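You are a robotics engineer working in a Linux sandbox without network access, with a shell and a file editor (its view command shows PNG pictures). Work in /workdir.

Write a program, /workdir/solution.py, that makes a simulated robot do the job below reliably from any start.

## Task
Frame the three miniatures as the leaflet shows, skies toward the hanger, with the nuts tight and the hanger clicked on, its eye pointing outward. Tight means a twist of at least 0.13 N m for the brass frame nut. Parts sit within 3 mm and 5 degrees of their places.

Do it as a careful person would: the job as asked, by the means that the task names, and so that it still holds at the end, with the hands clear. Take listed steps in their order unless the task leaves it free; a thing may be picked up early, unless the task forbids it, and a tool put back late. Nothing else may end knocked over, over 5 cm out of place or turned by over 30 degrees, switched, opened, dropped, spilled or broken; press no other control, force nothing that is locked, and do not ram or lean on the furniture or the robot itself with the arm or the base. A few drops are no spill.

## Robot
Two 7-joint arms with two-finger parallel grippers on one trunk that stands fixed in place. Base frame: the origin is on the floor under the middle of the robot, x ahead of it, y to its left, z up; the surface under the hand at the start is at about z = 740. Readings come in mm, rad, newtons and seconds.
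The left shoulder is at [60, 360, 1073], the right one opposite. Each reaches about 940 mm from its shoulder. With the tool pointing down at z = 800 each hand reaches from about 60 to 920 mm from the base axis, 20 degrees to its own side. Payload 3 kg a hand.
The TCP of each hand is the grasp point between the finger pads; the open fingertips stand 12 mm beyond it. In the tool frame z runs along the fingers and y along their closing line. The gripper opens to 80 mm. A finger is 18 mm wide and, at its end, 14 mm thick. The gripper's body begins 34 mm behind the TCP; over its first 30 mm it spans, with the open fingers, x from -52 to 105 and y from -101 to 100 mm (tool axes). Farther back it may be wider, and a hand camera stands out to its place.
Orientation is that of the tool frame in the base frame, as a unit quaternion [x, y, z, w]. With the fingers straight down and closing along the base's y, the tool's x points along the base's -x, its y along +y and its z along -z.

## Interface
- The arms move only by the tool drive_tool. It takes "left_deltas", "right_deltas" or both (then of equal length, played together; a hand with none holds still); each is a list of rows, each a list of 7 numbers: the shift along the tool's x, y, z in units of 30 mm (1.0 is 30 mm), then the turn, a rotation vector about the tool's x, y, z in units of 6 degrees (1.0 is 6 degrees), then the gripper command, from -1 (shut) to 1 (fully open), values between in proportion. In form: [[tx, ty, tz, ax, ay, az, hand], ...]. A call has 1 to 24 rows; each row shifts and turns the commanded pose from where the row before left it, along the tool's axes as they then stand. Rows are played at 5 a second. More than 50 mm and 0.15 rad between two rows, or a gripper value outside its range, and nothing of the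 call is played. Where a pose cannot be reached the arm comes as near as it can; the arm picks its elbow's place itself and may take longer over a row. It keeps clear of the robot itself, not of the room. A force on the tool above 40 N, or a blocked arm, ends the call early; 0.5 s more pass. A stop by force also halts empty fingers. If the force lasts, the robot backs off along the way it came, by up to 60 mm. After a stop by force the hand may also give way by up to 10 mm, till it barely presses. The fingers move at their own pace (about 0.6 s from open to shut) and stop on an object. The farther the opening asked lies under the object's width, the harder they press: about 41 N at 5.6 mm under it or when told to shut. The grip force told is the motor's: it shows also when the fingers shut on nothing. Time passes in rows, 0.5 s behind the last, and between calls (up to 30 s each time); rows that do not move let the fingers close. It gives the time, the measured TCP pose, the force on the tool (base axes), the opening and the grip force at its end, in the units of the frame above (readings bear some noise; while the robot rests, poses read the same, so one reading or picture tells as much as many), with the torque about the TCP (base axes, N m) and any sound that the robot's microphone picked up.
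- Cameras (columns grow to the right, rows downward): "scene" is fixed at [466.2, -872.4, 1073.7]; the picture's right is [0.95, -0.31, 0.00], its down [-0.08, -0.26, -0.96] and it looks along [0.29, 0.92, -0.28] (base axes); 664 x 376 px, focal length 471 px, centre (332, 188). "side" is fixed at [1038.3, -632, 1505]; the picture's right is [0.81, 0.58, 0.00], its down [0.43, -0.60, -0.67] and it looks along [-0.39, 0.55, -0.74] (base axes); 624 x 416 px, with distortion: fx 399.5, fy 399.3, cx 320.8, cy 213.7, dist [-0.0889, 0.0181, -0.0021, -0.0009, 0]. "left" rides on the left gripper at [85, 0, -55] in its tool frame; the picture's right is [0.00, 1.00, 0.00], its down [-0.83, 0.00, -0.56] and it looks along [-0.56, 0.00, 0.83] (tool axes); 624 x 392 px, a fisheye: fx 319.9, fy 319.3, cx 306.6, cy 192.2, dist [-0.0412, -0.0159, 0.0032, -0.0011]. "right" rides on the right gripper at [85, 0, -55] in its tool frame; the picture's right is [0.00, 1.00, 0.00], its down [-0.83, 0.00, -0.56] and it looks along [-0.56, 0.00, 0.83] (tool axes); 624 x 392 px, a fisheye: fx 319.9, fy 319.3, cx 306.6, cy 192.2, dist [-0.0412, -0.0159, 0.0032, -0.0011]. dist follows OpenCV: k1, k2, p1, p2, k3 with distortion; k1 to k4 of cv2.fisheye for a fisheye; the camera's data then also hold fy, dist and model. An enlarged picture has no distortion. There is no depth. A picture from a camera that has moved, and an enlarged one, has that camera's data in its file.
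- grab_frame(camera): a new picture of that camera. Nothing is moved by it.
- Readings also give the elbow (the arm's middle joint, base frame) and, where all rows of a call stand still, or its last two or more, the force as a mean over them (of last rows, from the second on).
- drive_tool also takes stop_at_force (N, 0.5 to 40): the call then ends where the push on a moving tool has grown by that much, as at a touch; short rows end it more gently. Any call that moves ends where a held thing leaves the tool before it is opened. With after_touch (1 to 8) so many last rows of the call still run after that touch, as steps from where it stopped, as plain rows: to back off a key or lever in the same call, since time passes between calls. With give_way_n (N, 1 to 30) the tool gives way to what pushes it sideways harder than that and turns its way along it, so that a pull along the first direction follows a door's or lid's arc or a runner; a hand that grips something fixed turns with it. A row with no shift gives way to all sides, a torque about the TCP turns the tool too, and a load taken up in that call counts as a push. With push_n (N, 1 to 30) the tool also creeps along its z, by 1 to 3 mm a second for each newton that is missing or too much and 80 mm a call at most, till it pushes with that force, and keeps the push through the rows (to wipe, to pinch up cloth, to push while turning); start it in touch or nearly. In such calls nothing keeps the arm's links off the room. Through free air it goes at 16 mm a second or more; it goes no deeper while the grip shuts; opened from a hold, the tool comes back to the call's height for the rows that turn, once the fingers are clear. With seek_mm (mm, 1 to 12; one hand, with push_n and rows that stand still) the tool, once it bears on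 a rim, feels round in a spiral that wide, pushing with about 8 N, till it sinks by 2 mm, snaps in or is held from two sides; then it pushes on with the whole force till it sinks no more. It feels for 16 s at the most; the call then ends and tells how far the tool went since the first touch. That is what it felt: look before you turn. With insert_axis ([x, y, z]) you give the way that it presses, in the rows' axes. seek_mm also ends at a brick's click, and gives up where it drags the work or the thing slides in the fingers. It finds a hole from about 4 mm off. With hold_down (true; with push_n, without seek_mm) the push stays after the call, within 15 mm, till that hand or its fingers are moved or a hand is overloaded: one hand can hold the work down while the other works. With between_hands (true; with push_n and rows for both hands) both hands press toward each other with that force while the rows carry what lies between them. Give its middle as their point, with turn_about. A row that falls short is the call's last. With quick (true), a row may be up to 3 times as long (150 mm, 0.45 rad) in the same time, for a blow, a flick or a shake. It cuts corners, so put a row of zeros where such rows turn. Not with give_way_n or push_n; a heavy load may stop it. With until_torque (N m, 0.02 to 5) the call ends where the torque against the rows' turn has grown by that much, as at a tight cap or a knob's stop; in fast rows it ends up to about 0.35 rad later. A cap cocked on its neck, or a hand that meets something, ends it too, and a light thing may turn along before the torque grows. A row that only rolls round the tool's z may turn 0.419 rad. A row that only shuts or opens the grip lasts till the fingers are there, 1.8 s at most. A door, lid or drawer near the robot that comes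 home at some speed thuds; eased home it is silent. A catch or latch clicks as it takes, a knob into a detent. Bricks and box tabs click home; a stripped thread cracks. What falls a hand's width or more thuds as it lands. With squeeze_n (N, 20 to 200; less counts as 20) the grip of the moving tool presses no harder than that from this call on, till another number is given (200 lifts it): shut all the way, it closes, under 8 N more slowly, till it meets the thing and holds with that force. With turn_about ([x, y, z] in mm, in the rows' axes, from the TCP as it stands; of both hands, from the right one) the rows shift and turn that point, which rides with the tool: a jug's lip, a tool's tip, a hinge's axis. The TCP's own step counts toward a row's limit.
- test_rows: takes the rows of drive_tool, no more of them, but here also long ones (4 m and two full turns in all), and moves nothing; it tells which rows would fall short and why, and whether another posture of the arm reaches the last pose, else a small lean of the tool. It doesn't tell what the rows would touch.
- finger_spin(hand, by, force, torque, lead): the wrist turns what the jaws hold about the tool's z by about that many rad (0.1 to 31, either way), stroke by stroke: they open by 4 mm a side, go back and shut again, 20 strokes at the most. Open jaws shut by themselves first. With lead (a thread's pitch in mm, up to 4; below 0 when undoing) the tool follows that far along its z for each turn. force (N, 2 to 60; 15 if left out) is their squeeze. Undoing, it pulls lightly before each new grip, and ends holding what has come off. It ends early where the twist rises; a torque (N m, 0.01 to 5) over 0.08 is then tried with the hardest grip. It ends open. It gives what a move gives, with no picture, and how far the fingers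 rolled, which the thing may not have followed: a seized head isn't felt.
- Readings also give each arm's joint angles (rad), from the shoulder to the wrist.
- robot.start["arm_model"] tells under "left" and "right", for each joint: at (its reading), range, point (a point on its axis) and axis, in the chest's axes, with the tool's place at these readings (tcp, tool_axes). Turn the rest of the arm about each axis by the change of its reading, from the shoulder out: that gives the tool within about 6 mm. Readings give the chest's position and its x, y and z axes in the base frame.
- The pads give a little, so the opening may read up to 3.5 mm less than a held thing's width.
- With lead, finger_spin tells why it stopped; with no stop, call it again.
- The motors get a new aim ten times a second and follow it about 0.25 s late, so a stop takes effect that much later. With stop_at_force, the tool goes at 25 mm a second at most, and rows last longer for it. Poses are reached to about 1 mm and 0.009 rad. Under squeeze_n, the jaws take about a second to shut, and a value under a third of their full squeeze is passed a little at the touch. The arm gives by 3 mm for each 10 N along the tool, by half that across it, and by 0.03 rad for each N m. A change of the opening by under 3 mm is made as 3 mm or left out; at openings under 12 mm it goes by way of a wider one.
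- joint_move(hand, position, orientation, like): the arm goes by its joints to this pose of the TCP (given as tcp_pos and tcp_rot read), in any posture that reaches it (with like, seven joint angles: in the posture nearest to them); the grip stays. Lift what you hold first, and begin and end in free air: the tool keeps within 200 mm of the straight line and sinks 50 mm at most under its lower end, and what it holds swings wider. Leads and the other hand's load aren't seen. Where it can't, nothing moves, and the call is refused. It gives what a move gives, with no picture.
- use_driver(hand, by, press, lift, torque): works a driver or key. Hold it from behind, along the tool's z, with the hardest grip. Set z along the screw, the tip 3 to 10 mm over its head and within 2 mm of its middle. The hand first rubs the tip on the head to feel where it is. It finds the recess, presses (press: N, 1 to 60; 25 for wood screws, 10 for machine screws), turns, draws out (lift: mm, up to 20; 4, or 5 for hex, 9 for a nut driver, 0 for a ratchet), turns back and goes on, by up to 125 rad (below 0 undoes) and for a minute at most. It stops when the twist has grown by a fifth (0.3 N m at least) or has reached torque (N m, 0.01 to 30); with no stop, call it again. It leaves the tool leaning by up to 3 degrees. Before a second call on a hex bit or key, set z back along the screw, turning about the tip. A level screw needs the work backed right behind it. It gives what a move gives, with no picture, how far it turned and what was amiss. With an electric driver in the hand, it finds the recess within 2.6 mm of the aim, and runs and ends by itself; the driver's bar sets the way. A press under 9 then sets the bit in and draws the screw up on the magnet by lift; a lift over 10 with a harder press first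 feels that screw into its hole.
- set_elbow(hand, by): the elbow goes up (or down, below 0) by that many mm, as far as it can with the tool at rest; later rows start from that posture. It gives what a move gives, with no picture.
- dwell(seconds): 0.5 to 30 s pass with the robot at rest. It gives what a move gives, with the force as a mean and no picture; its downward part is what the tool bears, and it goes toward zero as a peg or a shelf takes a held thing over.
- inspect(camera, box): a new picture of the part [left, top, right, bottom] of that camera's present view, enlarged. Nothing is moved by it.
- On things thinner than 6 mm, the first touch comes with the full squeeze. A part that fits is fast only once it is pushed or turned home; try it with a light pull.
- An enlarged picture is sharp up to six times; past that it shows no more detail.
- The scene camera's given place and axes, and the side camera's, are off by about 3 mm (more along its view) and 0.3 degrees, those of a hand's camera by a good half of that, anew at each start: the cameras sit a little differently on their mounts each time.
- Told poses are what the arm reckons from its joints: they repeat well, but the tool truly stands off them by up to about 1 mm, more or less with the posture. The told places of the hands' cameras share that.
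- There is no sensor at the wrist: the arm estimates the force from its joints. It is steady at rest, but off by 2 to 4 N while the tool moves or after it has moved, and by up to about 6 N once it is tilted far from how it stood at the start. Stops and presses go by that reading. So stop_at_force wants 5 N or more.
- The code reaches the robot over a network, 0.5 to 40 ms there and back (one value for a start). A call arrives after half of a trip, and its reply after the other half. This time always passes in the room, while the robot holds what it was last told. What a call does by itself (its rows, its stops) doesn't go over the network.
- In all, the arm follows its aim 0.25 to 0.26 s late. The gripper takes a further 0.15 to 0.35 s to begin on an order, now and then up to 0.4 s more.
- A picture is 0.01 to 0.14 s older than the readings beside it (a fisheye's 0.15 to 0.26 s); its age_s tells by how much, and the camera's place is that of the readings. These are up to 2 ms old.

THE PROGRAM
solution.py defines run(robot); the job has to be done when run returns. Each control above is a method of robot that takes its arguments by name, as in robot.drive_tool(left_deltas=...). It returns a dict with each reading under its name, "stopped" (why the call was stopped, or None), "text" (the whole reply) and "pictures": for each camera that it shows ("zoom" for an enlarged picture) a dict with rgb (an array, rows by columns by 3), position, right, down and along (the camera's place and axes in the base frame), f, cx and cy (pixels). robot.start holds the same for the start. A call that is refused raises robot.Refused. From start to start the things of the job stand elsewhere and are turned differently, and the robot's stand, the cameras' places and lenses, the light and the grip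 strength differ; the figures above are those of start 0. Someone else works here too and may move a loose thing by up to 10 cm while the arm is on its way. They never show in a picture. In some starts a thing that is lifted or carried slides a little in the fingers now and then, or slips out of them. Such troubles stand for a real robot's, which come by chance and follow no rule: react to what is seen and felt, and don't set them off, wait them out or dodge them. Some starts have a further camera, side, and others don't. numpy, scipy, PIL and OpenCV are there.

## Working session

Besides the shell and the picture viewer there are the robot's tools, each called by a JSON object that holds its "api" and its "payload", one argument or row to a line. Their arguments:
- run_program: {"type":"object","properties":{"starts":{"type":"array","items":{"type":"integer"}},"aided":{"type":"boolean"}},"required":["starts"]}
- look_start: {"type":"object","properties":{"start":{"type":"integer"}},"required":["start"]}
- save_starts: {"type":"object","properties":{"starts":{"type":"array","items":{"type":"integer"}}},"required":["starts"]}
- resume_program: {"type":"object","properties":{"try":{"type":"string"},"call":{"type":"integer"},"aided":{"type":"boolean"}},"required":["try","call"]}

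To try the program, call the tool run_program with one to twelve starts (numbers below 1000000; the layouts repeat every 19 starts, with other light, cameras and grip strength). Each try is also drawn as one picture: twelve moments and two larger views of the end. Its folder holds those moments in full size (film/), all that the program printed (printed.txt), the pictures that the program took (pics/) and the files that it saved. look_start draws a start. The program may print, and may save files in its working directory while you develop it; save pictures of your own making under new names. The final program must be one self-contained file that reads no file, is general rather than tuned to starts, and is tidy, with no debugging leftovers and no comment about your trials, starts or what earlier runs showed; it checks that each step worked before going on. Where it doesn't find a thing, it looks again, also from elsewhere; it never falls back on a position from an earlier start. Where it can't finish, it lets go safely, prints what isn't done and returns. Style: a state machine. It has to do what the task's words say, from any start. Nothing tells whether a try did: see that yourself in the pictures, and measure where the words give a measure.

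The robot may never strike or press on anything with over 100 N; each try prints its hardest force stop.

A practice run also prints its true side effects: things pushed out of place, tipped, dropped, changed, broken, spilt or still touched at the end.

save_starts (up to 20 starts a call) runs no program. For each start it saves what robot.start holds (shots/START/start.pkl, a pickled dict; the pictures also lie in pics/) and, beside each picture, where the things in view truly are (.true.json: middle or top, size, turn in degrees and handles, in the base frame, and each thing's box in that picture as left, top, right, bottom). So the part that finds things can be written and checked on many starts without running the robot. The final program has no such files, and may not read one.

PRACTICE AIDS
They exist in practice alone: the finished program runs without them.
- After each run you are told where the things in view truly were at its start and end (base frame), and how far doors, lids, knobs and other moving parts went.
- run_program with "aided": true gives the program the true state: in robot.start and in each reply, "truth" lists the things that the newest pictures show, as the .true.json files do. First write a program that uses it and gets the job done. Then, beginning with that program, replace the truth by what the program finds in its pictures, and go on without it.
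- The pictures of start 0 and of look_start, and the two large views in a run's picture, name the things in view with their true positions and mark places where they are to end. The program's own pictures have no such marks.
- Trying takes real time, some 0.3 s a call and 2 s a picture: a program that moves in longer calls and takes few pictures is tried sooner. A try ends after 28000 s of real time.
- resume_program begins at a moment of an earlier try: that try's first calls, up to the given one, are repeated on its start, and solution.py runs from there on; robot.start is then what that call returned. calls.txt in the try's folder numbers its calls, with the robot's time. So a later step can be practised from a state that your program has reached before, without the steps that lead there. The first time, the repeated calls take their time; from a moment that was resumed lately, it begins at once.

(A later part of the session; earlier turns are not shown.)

View /workdir/dev/v.png

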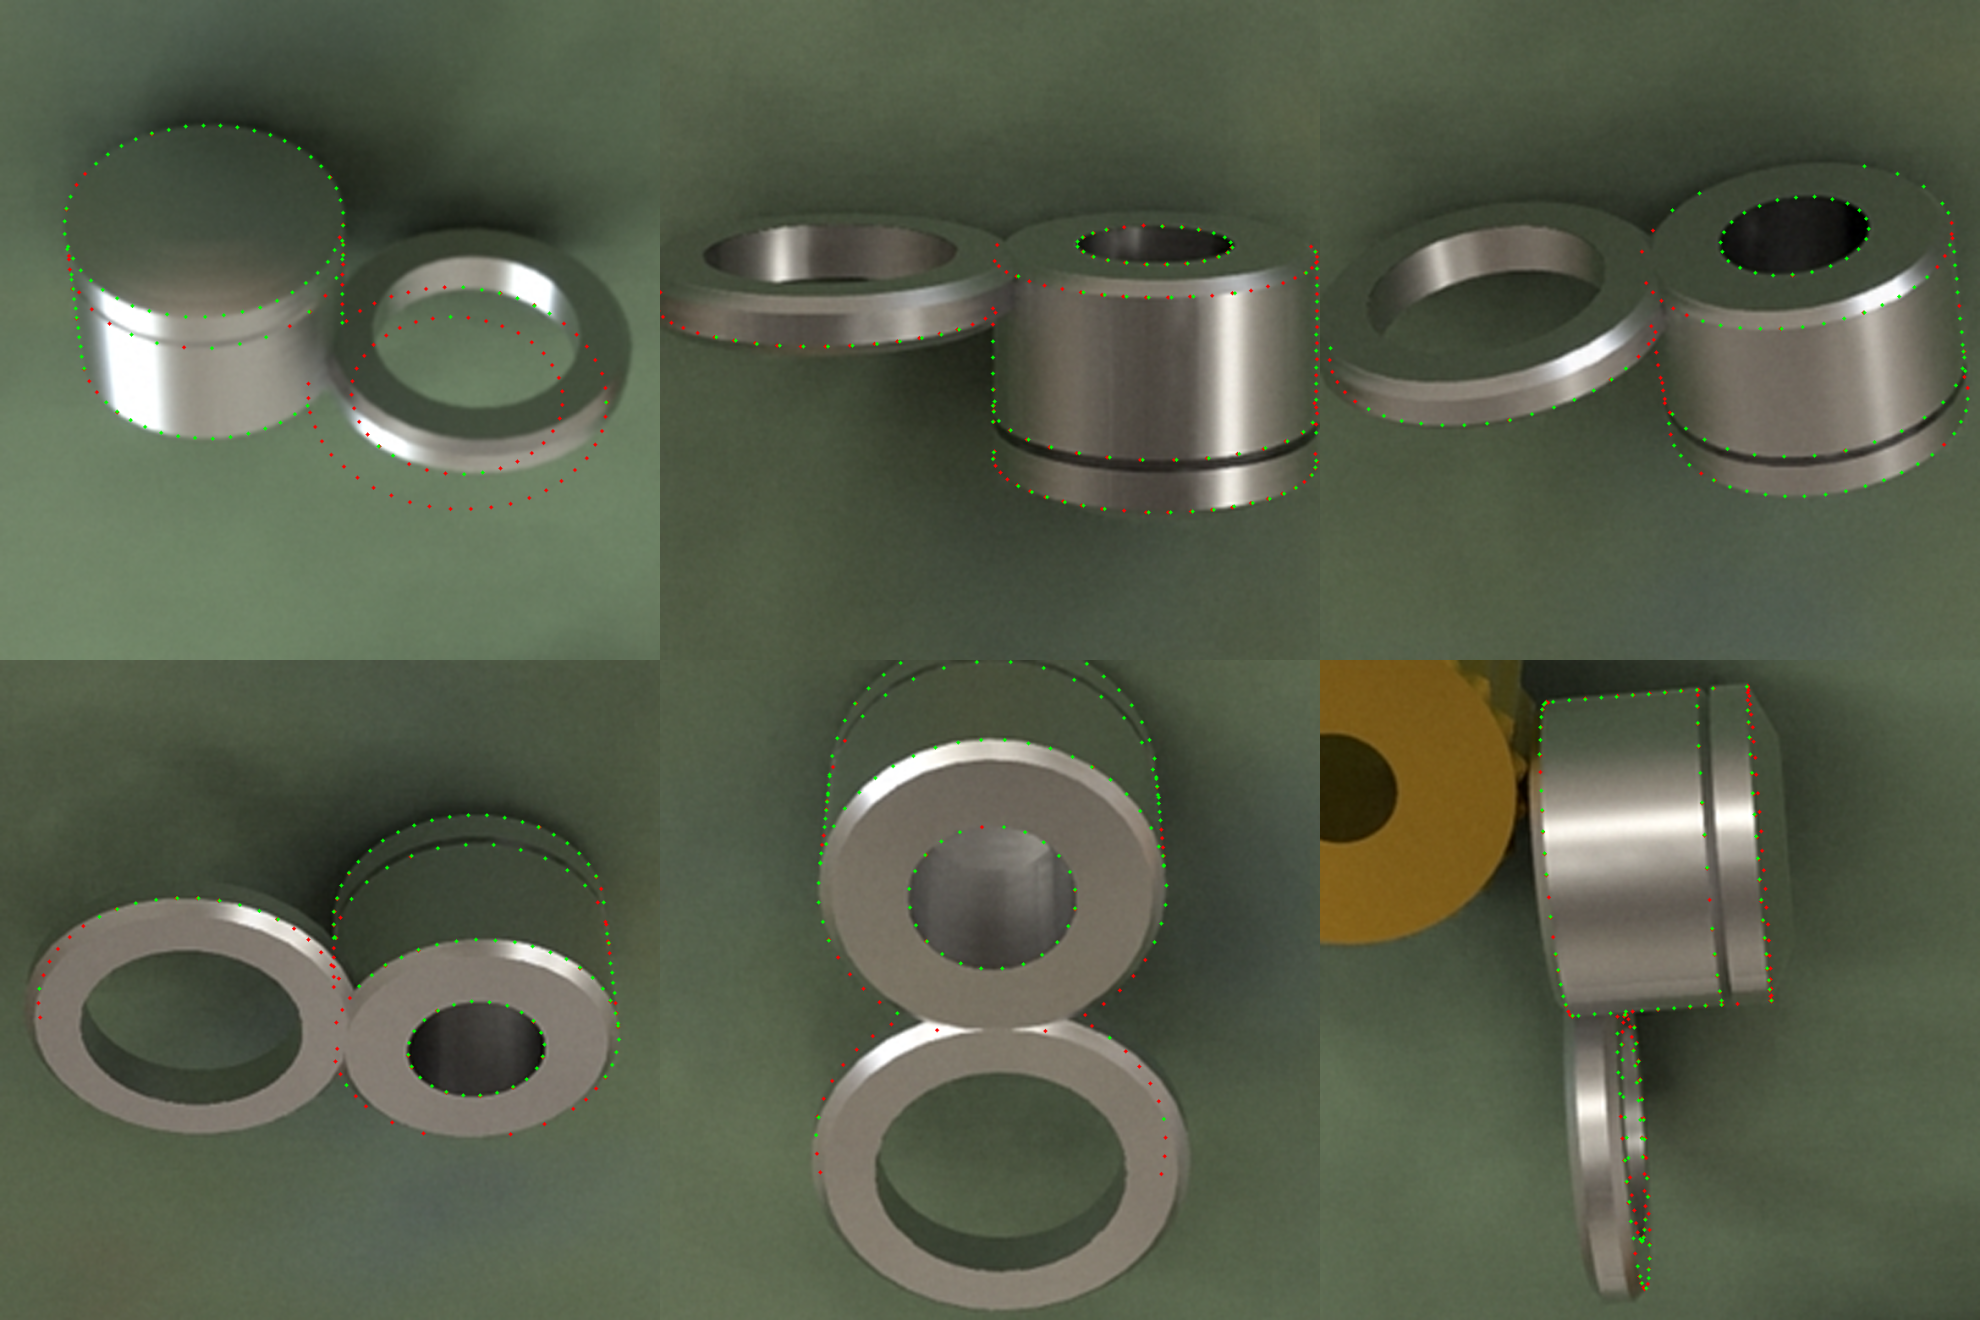

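```bash
cd /workdir && wc -l src/*.py && cat src/g_job.py
```

```text
   133 src/a_geometry.py
   225 src/b_parts.py
   184 src/c_fitting.py
   438 src/d_finding.py
   220 src/e_arm.py
   347 src/f_planning.py
   532 src/g_job.py
  2079 total


# ------------------------------------------------------------------ the job

class Job:
    """A state machine: each state is a method that does one thing and returns the next state."""
    PATIENCE, TIME_ALLOWED = 14, 5000  # it gives up at so many setbacks in a row, or at one after so many seconds
    NUDGES = ((0, 0), (0, 0), (0.7, 0), (-0.7, 0), (0, 0.7), (0, -0.7))

    def __init__(self, robot):
        self.robot = robot
        self.arms = [Arm(robot, "left"), Arm(robot, "right")]
        self.arm = self.arms[0]      # the one at work; the other is parked
        self.scene = Scene()
        self.planner = Planner(self.scene, self.arms)
        self.steps = list(LEAFLET)   # still to be done
        self.pick = self.step = self.target = self.lost = None
        self.offsets = itertools.cycle([shift(), shift(30, 70, -50), shift(40, -70, -30)])
        self.rolls = itertools.cycle([45, -15, 105])
        self.draw_by = self.setbacks = self.picks = self.misses = self.turns = 0
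        self.is_pressed = False      # the hanger, which then stays on its peg
        self.shunned, self.lookouts, self.unconfirmed = [], [], []

    def run(self):
        state = self.prepare
        while state != self.finish:
            checkpoint(self, state)  # DEV
            try:
                state = state()
            except Exception as setback:  # whatever it was, no hand may be left in the work
                print(f"Setback: {setback}.")
                log("SETBACK", setback)  # DEV
                if getattr(setback, "lost", None):
                    self.lose(setback.lost)
                self.setbacks += 1
                state = self.survey if state == self.recover else self.recover
                if self.setbacks >= self.PATIENCE or self.arm.time > self.TIME_ALLOWED:
                    state = self.finish
        self.finish()

    # finding and choosing

    def prepare(self):
        for arm in self.arms:
            for nearer in (0, 80, 160):
                arm.move(shift(nearer, 0, 0) @ arm.parking, step=45)
                if arm.calibrate():
                    break
        return self.survey

    def survey(self):
        """Look the whole table over, each time from somewhat other places."""
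        offset, views, worker = next(self.offsets), [], self.arm
        self.lookouts.clear()
        for arm in sorted(self.arms, key=lambda arm: arm is not worker):
            self.use(arm)
            inner, outer = (220, 480) if arm.side > 0 else (-40, -330)
            for x, y in ((450, inner), (680, inner), (680, outer), (450, outer)):
                self.travel(offset @ tool_pose(x, y, TABLE + 340, tilt=15))
                views.append(arm.look())
                if arm.load:
                    views[-1].blockers.append((arm.pose @ arm.load.pose, [arm.load.kind.shape.bounds(3)]))
            note_table_tints(views[-4:])
            arm.table_tint = views[-1].table_tint
        self.use(worker)
        wanted = [kind for kind, _ in self.steps]
        if worker.load:
            wanted.remove(worker.load.kind)
        self.scene.update(TopView(views), wanted)
        return self.carry if worker.load else self.plan

    def seek(self):
        """Look from the next lookout, each time turned another way, for a part that fell or was moved."""
        guess, kind, scene = self.lookouts.pop(0), self.lost.kind, self.scene
        place = shift(*Thing(kind, guess).middle[:2], TABLE + 15)
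        self.use(self.arm if self.arm.side * place[1, 3] > -100 else self.arms[int(place[1, 3] < 0)])
        arm, (x, y) = self.arm, np.clip(place[:2, 3], (380, -650), (900, 750))
        arm.opening = OPEN
        lookout = tool_pose(x, y, TABLE + 190, arm.easy_yaw(place) + next(self.rolls) * arm.side) @ shift(30)
        while touches(lookout, hand_solids(OPEN), scene.leaflet, 40):
            lookout = shift(-10) @ lookout
        self.travel(lookout)
        view, tried = arm.look(moved(place, [point for point, _ in circle(0, 0, 0, 260)])), {}
        with contextlib.suppress(Setback):
            self.locate_frame(view)
        seats = [scene.frame.pose @ seat for _, seat in self.steps_for(kind)]
        seen = sightings(scene.backdrop(view), kind, place[:3, 3], 110, [guess, *seats])
        for merit, pose in [(1, seat) for seat in seats if kind is PANE and is_glazed(view, seat)] + seen:
            thing = Thing(kind, pose, view.eye, astray=True)
            if len(tried) == 3 or max(tried.values(), default=0) > 0.15:
                break
            if merit > 0.38 and not is_among(thing, [*scene.parts(), *tried]):
                tried[thing] = self.look_closely(thing)
        if max(tried.values(), default=0) > 0:
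            scene.loose.append(max(tried, key=tried.get))
            self.lookouts.clear()
            return self.plan
        return self.seek if self.lookouts else self.survey

    def plan(self):
        """Choose what to take next: a part to seat, else a part or the frame to bring within reach."""
        if not self.steps:
            return self.finish
        self.picks += 1
        if self.picks % 12 == 0:
            raise Setback("the work makes no headway")
        kind = self.steps[0][0]
        things = [thing for thing in self.scene.loose if thing.kind is kind]
        things = [*filter(self.post_under, things)] or [thing for thing in things if thing.astray] or things
        if not things:
            raise Setback(f"no {kind.name} is to be seen", Thing(kind, self.scene.frame.pose, astray=True))
        for margin, spare in ((0.8, 18), (-2.5, 12)):
            for self.pick in self.choices(things, margin, spare):
                if self.pick:
                    log("pick", self.pick.arm.name, self.pick.thing.kind.name, self.pick.tool[:3, 3], yaw_of(self.pick.tool), lean_of(self.pick.tool), self.pick.arm.stretch(self.pick.tool), margin, self.pick.grip.shove)  # DEV
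                    return self.look
        self.scene.doubted.append(things[0])
        raise Setback(f"no hand can get at the {kind.name}", things[0])

    def choices(self, things, margin, spare):
        """The picks that would help to get one of the things seated, the best first."""
        planner, first, steps = self.planner, things[0], self.steps_for(things[0].kind)

        def pick(thing, grips):
            return planner.pick([thing], planner.ways_with(grips), margin, spare - 9, self.shunned)

        if self.post_under(first):
            yield planner.pick([first], list(planner.ways_to_seat([self.post_under(first)], 3)), margin, 3)
            return
        if first.astray and (len(self.shunned) % 3 == 2 or (margin < 0 and self.picks % 2)):
            yield pick(first, planner.grips_to_shove(first))
        ways = list(planner.ways_to_seat(steps, spare))
        if first.kind is BAR and len(steps) == BAR.count and margin > 0 and not planner.is_ready_for_bars(self.steps):
            ways = []
        level = [thing for thing in things if roll_of(thing.pose) < 5 and tip_of(thing.pose) < 15]
        yield planner.pick(level, ways, margin, spare - 9, self.shunned)
        self.draw_by, blocker = planner.room_to_draw(planner.distance_to_draw(self.steps))
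        if self.draw_by >= 15 and not (ways and first.astray):
            yield pick(self.scene.frame, planner.grips_on_frame([RAIL] if margin > 0 else [RAIL, BAR]))
        for fetch in filter(None, (pick(thing, grips_to_fetch(thing)) for thing in things if ways)):
            if planner.spot(fetch.arm, first.kind, fetch.grip, fetch.tool, ways, planner.lane(self.steps)) is not None:
                yield fetch
        if blocker:
            yield pick(blocker, grips_to_fetch(blocker))
        if ways and margin < 0 and first.eye is None:
            yield pick(first, planner.grips_to_shove(first))

    def look(self):
        """Make sure from close by where the chosen thing lies."""
        arm, thing, kind, planned = self.pick.arm, self.pick.thing, self.pick.thing.kind, self.pick.tool
        self.use(arm)
        arm.opening = OPEN
        self.travel(shift(z=kind.standoff) @ planned)
        if thing.kind is FRAME:
            self.locate_frame(arm.look())
        elif self.look_closely(thing) < 0:
            self.shunned.append(planned)
            self.scene.doubted.append(thing)
            raise Setback(f"the {kind.name} is not where it was seen", thing)
        change = np.abs(self.pick.tool - planned)
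        if not arm.reaches(self.pick.tool, 1) or change[:3, :3].max() > 0.12 or change[2, 3] > 15:
            return self.plan
        return self.grasp if self.pick.grip.shove is None else self.shove

    # taking and carrying

    def grasp(self):
        arm, thing, tool, width = self.arm, self.pick.thing, self.pick.tool, self.pick.grip.width
        margin = 0.7 if thing.astray else 3
        opening = opening_for(tool, width, self.scene.obstacles(but=thing), margin) or width + 3.5
        lost, error = None if thing.kind is FRAME else thing, 0
        self.shunned.append(tool)
        arm.grip(opening)
        arm.settle(shift(z=26 if thing.astray else 14) @ tool, 0.5)
        for deeper in (0, 3):
            landed = arm.lower(tool[2, 3] - deeper, step=3, force=7)
            log("grasp", arm.opening, arm.pose[:3, 3] - tool[:3, 3], arm.stopped[:20])  # DEV
            if landed or deeper:
                error = arm.pose[2, 3] - tool[2, 3]
            if error > (4.5 if thing.kind is PANE else 2.5):
                raise Setback(f"the fingers landed on something beside the {thing.kind.name}", lost)
            arm.aim = shift(z=0.4 * landed) @ arm.aim
            arm.grip(0)
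            if abs(arm.gap - width + 1) < 3.5:
                break
            if landed or deeper or arm.gap > 3:
                raise Setback(f"the fingers did not close on the {thing.kind.name}", lost)
            arm.grip(opening)
        self.shunned.pop()
        if thing.kind is PANE:  # its height is felt more surely than it is seen
            thing.pose = shift(z=error) @ thing.pose
        return self.draw_frame if thing.kind is FRAME else self.take_up

    def take_up(self):
        """Lift the part, unless it is on its post already: the frame might come along."""
        arm, thing = self.arm, self.pick.thing
        self.step, self.lost, self.misses = self.post_under(thing), None, 0
        if self.step:
            self.target = self.step[1]
            return self.tighten if thing.kind is NUT else self.release
        held, self.is_pressed = inverse(arm.pose) @ thing.pose, False
        centring = shift(y=inverse(self.pick.grip.pose)[1, 3] - held[1, 3])
        arm.load, arm.heard = Load(thing.kind, centring @ held, arm.gap), ""
        self.scene.loose.remove(thing)
        arm.lift()
        return self.carry

    def shove(self):
        """Slide a part that no grip can take out of its corner, under the shut fingertips."""
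        arm, thing, tool = self.arm, self.pick.thing, self.pick.tool
        self.shunned.append(tool)
        self.lose(thing)
        arm.grip(0)
        arm.move(shift(z=10) @ tool)
        arm.lower(TABLE + FINGERTIP + 1, step=1.5)
        pressed = shift(z=-1.5) @ arm.aim
        arm.play([pressed] + arm.path(pressed, shift(*self.pick.grip.shove) @ pressed, 2), stop_at_force=14)
        arm.aim = arm.pose
        arm.lift()
        return self.seek

    def draw_frame(self):
        arm, start = self.arm, self.arm.pose
        arm.move(shift(-self.draw_by) @ arm.aim, step=6)
        self.scene.frame.pose = shift(*(arm.pose - start)[:2, 3]) @ self.scene.frame.pose
        self.let_go()
        self.travel(shift(z=FRAME.standoff) @ self.pick.tool)
        self.locate_frame(arm.look())
        return self.plan

    def carry(self):
        """Go on to the seat if this hand can put the part there, else to a handier place."""
        load, grip = self.arm.load, inverse(self.arm.load.pose)
        seating = self.planner.seating(self.arm, grip, self.steps_for(load.kind), spare=8)
        is_square = tip_of(FINGERS_DOWN @ load.pose) < max(load.kind.tilts) + 4 and roll_of(grip) < 2.5
        is_central = abs(grip[0, 3]) < 17 or load.kind not in FLATS
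        if not (seating and is_square and is_central and abs(load.gap - load.kind.width) < 5):
            return self.set_down
        _, self.step, yaw = seating
        self.target = self.step[1] @ turn(z=yaw)
        return self.align

    def set_down(self):
        arm, kind, planner = self.arm, self.arm.load.kind, self.planner
        steps, grip = self.steps_for(kind), Grip(inverse(arm.load.pose), arm.load.gap, 0)
        ways, lane = list(planner.ways_to_seat(steps)) if steps else [], planner.lane(self.steps)
        for wishes in ((ways, lane), ([], lane), ([], lane[:0])):
            tool = planner.spot(arm, kind, grip, arm.pose, *wishes)
            if tool is not None:
                break
        else:
            raise Setback(f"there is no room to put the {kind.name} down")
        self.travel(shift(z=28) @ tool)
        arm.lower(tool[2, 3] + 4, step=5, force=8) or arm.lower(tool[2, 3] - 3, step=1.2)
        log("set_down", tool[:3, 3], lean_of(tool), arm.pose[2, 3] - tool[2, 3])  # DEV
        if arm.pose[2, 3] > tool[2, 3] + 9:
            raise Setback(f"something lies where the {kind.name} was to be put")
        held = arm.pose @ arm.load.pose
        self.scene.loose.append(Thing(kind, settled(held), astray=tip_of(held) > 20))
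        self.let_go()
        return self.plan

    # seating

    def align(self):
        """Hold the part over its seat, and measure both in the same picture."""
        arm, kind, scene = self.arm, self.arm.load.kind, self.scene
        aside = shift(-self.target[0, 3] if kind is RAIL else 0, 0, 45)
        before = scene.frame.pose
        self.travel(before @ aside @ self.target @ inverse(arm.load.pose))
        seat = moved(before @ self.target, corners(box(150, 150, (0, 5))))
        view = self.look_at_load(seat if kind in (*FLATS, BAR) else None)
        self.locate_frame(view)
        if apart(before @ self.target, scene.frame.pose @ self.target) > 8:
            return self.carry
        if kind in (NUT, HANGER):
            self.find_post()
        return self.insert

    def insert(self):
        """Lower the part until it touches; if that is too early, try again a little aside."""
        arm, kind = self.arm, self.arm.load.kind
        tool = self.scene.frame.pose @ self.target @ inverse(arm.load.pose)
        if lean_of(tool) > max(kind.tilts) + 6:
            return self.set_down
        above, deep_enough = shift(z=kind.lead_in + 4) @ tool, tool[2, 3] + kind.slack
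        if kind is PANE:  # its pocket is too shallow to go by sight, so the rim is felt first
            arm.move(above @ shift(y=3.5), step=15)
            arm.lower(tool[2, 3] - 4, step=1.0, force=6)
            deep_enough = arm.pose[2, 3] - 1.2
            log("rim", arm.pose[2, 3] - tool[2, 3])  # DEV
        arm.settle(above @ shift(*self.NUDGES[self.misses]), 0.2)
        arm.lower(tool[2, 3] - 4, step=1.2, force=7)
        if kind is RAIL and 0 < arm.pose[2, 3] - deep_enough < 3:  # it rides on a bar that lies askew
            arm.jiggle()
            arm.lower(tool[2, 3] - 4, step=1.2, force=7)
        log("insert", kind.name, arm.pose[:3, 3] - tool[:3, 3], wrapped(yaw_of(arm.pose) - yaw_of(tool)), lean_of(tool), arm.stopped[:16])  # DEV
        if arm.pose[2, 3] < deep_enough:
            self.pick.thing = Thing(kind, self.scene.frame.pose @ self.step[1], astray=True)
            self.scene.loose.append(self.pick.thing)
            return self.tighten if kind is NUT else self.release
        arm.lift()
        self.misses += 1
        return self.align if self.misses < len(self.NUDGES) else self.set_down

    def tighten(self):
        """Run the nut down its stud, then turn it on with the hardest grip and measure the twist."""
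        arm, height = self.arm, (self.scene.frame.pose @ self.target)[2, 3] + NUT.tips + FINGERTIP
        for attempt in range(5):
            arm.spin(by=19, lead=NUT_PITCH, force=25, torque=1.5 * TIGHT)
            log("spin", arm.pose[2, 3] - height, self.robot.last["text"].split("fingers rolled")[-1][:150].replace("\n", " "))  # DEV
            if "on nothing" in arm.stopped:
                raise Setback("the nut came off its stud", self.pick.thing)
            is_down = attempt + bool(arm.stopped) >= 2
            arm.move(tool_pose(*arm.pose[:2, 3], height + (0.5 if is_down else 2.5), arm.easy_yaw(arm.pose) + 60))
            if is_down and arm.wring(3 * TIGHT) > 1.2 * TIGHT:
                return self.release
        self.unconfirmed.append("that one of the nuts is tight")
        return self.release

    def release(self):
        self.let_go()
        return self.check

    def check(self):
        """See that the part sits where the leaflet shows it."""
        arm, scene, (kind, seat) = self.arm, self.scene, self.step
        place = scene.frame.pose @ seat
        arm.opening = OPEN
        self.travel(shift(z=place[2, 3] + 30 + kind.standoff - arm.aim[2, 3]) @ arm.aim)
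        view = arm.look(moved(place, corners(box(150, 150, (0, 5)))) if kind in (*FLATS, BAR) else None)
        self.locate_frame(view, [self.step])
        place = scene.frame.pose @ seat
        if kind in (NUT, HANGER):
            view = arm.look(moved(place, corners(kind.shape.bounds(15))))
        view.blockers += scene.blockers()
        swivel, enough = (30, 0.68) if kind is HANGER else (0, 0.45)  # nothing keeps the hanger from turning
        fit = find_pose(view, kind.shape, place, (1.5, 1.5, 0, 0, 0, swivel), (1, 1, 1, 1, 1, kind.swing / 2))
        miss = inverse(place) @ fit.pose
        log("check", kind.name, merit_of(view, kind, fit), miss[:3, 3], rotation_vector(miss), unlikeness(view, kind, fit.pose))  # DEV
        is_in_place = np.abs(miss[:3, 3]).max() < (4 if kind is PANE else 3) and abs(yaw_of(miss)) < 4 + swivel
        if merit_of(view, kind, fit) < enough or not is_in_place:
            raise Setback(f"the {kind.name} does not sit right", self.pick.thing)
        self.pick.thing.pose = fit.pose
        return self.straighten if kind is HANGER else self.tick_off

    def straighten(self):
        """Turn the hanger on its peg, unless its eye points outward already."""
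        arm, hanger, outward = self.arm, self.pick.thing.pose, yaw_of(self.scene.frame.pose)
        askew = wrapped(yaw_of(hanger) - outward)
        if abs(askew) < 2.5 or self.turns >= 6:
            if self.is_pressed and abs(askew) > 4.5:
                self.unconfirmed.append("that the hanger's eye points outward")
            return self.tick_off if self.is_pressed else self.press
        self.turns += 1
        square = yaw_of(arm.aim) - wrapped(yaw_of(arm.aim) - outward, 180)
        tool = tool_pose(*moved(hanger, (0, 0, HANGER.tips + 1.5 + FINGERTIP)), square + askew / 2)
        arm.grip(HANGER.width + 8)
        arm.settle(shift(z=14) @ tool, 0.5)
        arm.lower(tool[2, 3], step=3, force=7)
        arm.grip(0)
        arm.move(arm.aim @ turn(z=askew))
        return self.release

    def press(self):
        """Press straight on the hanger's cap with the shut fingertips, until it is heard to snap."""
        arm, self.is_pressed = self.arm, True
        cap = self.scene.frame.pose @ self.target @ shift(z=HANGER_TOP + FINGERTIP)
        arm.grip(0)
        for aside in self.NUDGES[1:]:
            arm.move(shift(*np.multiply(aside, 2), 8) @ tool_pose(*cap[:3, 3], yaw_of(arm.aim)), step=15)
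            arm.lower(cap[2, 3] - 8, step=1.5)
            for _ in range(20):
                if "snap" in arm.heard or arm.force[2] > 34 or "limit" in arm.stopped:
                    break
                arm.play([shift(*0.1 * arm.force[:2], -1.5) @ arm.aim] * 2)
            log("press", arm.pose[:3, 3] - cap[:3, 3], arm.force, arm.heard)  # DEV
            arm.lift()
            if "snap" in arm.heard:
                return self.check
        self.unconfirmed.append("that the hanger clicked")
        return self.check

    def tick_off(self):
        self.scene.loose.remove(self.pick.thing)
        self.scene.seated.append(self.step)
        self.steps = [step for step in self.steps if step is not self.step]
        self.setbacks = self.picks = 0
        self.shunned.clear()
        return self.plan

    # trouble and the end

    def recover(self):
        if self.arm.load:
            self.arm.lift()
        else:
            self.let_go()
        return self.seek if self.lookouts else self.survey

    def finish(self):
        try:
            if self.arm.load:
                self.set_down()
        except (Setback, self.robot.Refused):
            self.arm.lower(TABLE + 12, step=4)
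        try:
            self.let_go()
            self.travel(self.arm.parking)
        except (Setback, self.robot.Refused) as setback:
            print(f"Could not park: {setback}.")
        if self.steps:
            print("Not done:", ", ".join(kind.name for kind, _ in self.steps))
        if self.unconfirmed:
            print("Could not confirm", ", nor ".join(self.unconfirmed))
        if not self.steps and not self.unconfirmed:
            print("The miniatures are framed, the nuts are tight and the hanger is on.")

    # shared by the states

    def steps_for(self, kind):
        """The steps that a part of that kind could do now."""
        return list(itertools.takewhile(lambda step: step[0] is kind, self.steps))

    def seat_under(self, thing):
        """The step, of those that are due, in whose seat the thing lies."""
        kind = thing.kind
        for step in self.steps_for(kind):
            seated = Thing(kind, self.scene.frame.pose @ step[1])
            x, y, z = thing.middle - seated.middle
            askew = wrapped(yaw_of(thing.pose) - yaw_of(seated.pose), kind.period or 1)
            is_seated = np.hypot(x, y) < (7 if kind is NUT else 4) and abs(z - 4) < 10 and abs(askew) < 3
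            if is_seated or (self.is_pressed and apart(thing.pose, seated.pose) < 7):
                return step
        return None

    def post_under(self, thing):
        return self.seat_under(thing) if thing.kind in (NUT, HANGER) else None

    def lose(self, thing):
        """Note where to look for a part that is not where it was: there, then round its last sure place.
        If only a survey had shown it, another survey comes first."""
        self.scene.loose = [other for other in self.scene.loose if other is not thing]
        is_new = self.lost is None or self.lost.kind is not thing.kind
        if is_new or (thing.eye is None and not thing.astray):
            self.lost = thing
        if thing.eye is None or not is_new:
            around = [(0, 0), (0, 0), *(point[:2] for point, _ in circle(0, 0, 0, 280, 6))]
            self.lookouts = [thing.pose, *(shift(*way) @ self.lost.pose for way in around)]

    def use(self, arm):
        if arm is not self.arm or arm.winding() > 70:
            self.travel(self.arm.parking)
            self.arm.unwind()
            self.arm = arm

    def travel(self, goal):
        """Up, across and down, at the lowest height that clears everything on the way."""
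        arm = self.arm
        obstacles = self.scene.obstacles() if self.scene.frame else np.zeros((0, 3))
        solids = [] if not arm.load else [arm.load.kind.shape.bounds(0)]
        for height in TABLE + np.array([45, 70, 90, 130, 190, 250, 310]):
            up, over = (arm.within_reach(shift(z=max(0, height - pose[2, 3])) @ pose) for pose in (arm.aim, goal))
            if all(not touches(pose, hand_solids(OPEN), obstacles, 8)
                   and not (solids and touches(pose @ arm.load.pose, solids, obstacles, 12))
                   for pose in arm.path(up, over, 20)):
                break
        arm.move(up, over, arm.within_reach(goal), step=28 if arm.load else 45)

    def let_go(self):
        self.arm.load = None
        if self.arm.opening == 0:
            self.arm.grip(self.arm.gap + 6)
        self.arm.lift()

    def look_closely(self, thing):
        """Measure a part's pose; gives how clearly it shows, and less than 0 if it is not there."""
        kind, scene = thing.kind, self.scene
        view = self.arm.look(moved(thing.pose, corners(kind.shape.bounds(18))))
        merit, pose = examine(scene.backdrop(view, but=thing), thing)
        doubts = min(3, count_near(Thing(kind, pose), scene.doubted))
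        clarity = merit - (0.72 if kind in FLATS else 0.62) - 0.025 * doubts
        if clarity > 0:
            thing.pose, thing.eye = pose, None
        step = self.seat_under(thing)
        if step and (is_glazed(view, scene.frame.pose @ step[1]) if kind is PANE else kind is NUT and clarity > 0):
            thing.pose, thing.eye = scene.frame.pose @ step[1] @ shift(z=0.5), None
            clarity = max(clarity, 0.05)
        return clarity

    def look_at_load(self, points):
        """Measure how the part sits in the fingers, in a picture that holds the points too."""
        arm, load = self.arm, self.arm.load
        held, shape = arm.pose @ load.pose, load.kind.shape
        view = arm.look(None if points is None else np.r_[points, moved(held, corners(shape.bounds(8)))])
        depth = 0.05 if load.kind is PANE else 2  # glass shows too faintly to tell its distance
        freedom = (2, 0.5, depth / 2, 0.3, depth, 0.3 if load.kind.period else 0)
        fit = find_pose(view, shape, held, (3, 1, depth, 0, depth, 0), freedom)
        log("held", fit.support, (inverse(held) @ fit.pose)[:3, 3], rotation_vector(inverse(held) @ fit.pose))  # DEV
        load.pose = inverse(arm.pose) @ fit.pose
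        view.blockers.append((fit.pose, np.add(shape.solids, [[-1], [1]])))
        return view

    def locate_frame(self, view, just_done=()):
        """Measure where the frame lies now; once both rails cover it, by the parts in it too."""
        frame, seated = self.scene.frame, [*self.scene.seated, *just_done]
        covered = sum(kind is RAIL for kind, _ in seated) == RAIL.count
        shape = frame_with(seated, Shape.joined if covered else Shape.covered).shape
        guess = lying(*frame.pose[:2, 3], TABLE + 2, yaw_of(frame.pose))
        fit = find_pose(view, shape, guess, (6, 6, 3, 0, 0, 2), (3, 3, 2, 0.4, 0.4, 1))
        log("frame", fit.support, (inverse(frame.pose) @ fit.pose)[:2, 3], fit.pose[2, 3], rotation_vector(inverse(levelled(fit.pose)) @ fit.pose)[:2], yaw_of(fit.pose))  # DEV
        if fit.support < (0.47 if covered else 0.55):
            raise Setback("the frame is not where it was seen")
        frame.pose = fit.pose

    def find_post(self):
        """Go close, and place the frame exactly by the stud or peg that the part goes on."""
        arm, frame, kind = self.arm, self.scene.frame, self.arm.load.kind
        shape = STUD if kind is NUT else PEG
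        tip = frame.pose @ self.target @ shift(z=kind.lead_in)
        lookout = shift(z=14) @ tip @ inverse(arm.load.pose) if kind is NUT else arm.aim @ shift(-20)
        arm.move(arm.within_reach(lookout), step=10)
        view = self.look_at_load(moved(tip, corners(shape.bounds(10))))
        view.blockers += self.scene.blockers()[1:]
        fit = find_pose(view, shape, tip, (3, 3, 0, 0, 0, 0), (2, 2, 0.2, 0, 0, 0))
        log("post", fit.support, (fit.pose - tip)[:3, 3])  # DEV
        if fit.support > 0.55:
            frame.pose = shift(*(fit.pose - tip)[:3, 3]) @ frame.pose


def run(robot):
    Job(robot).run()
```

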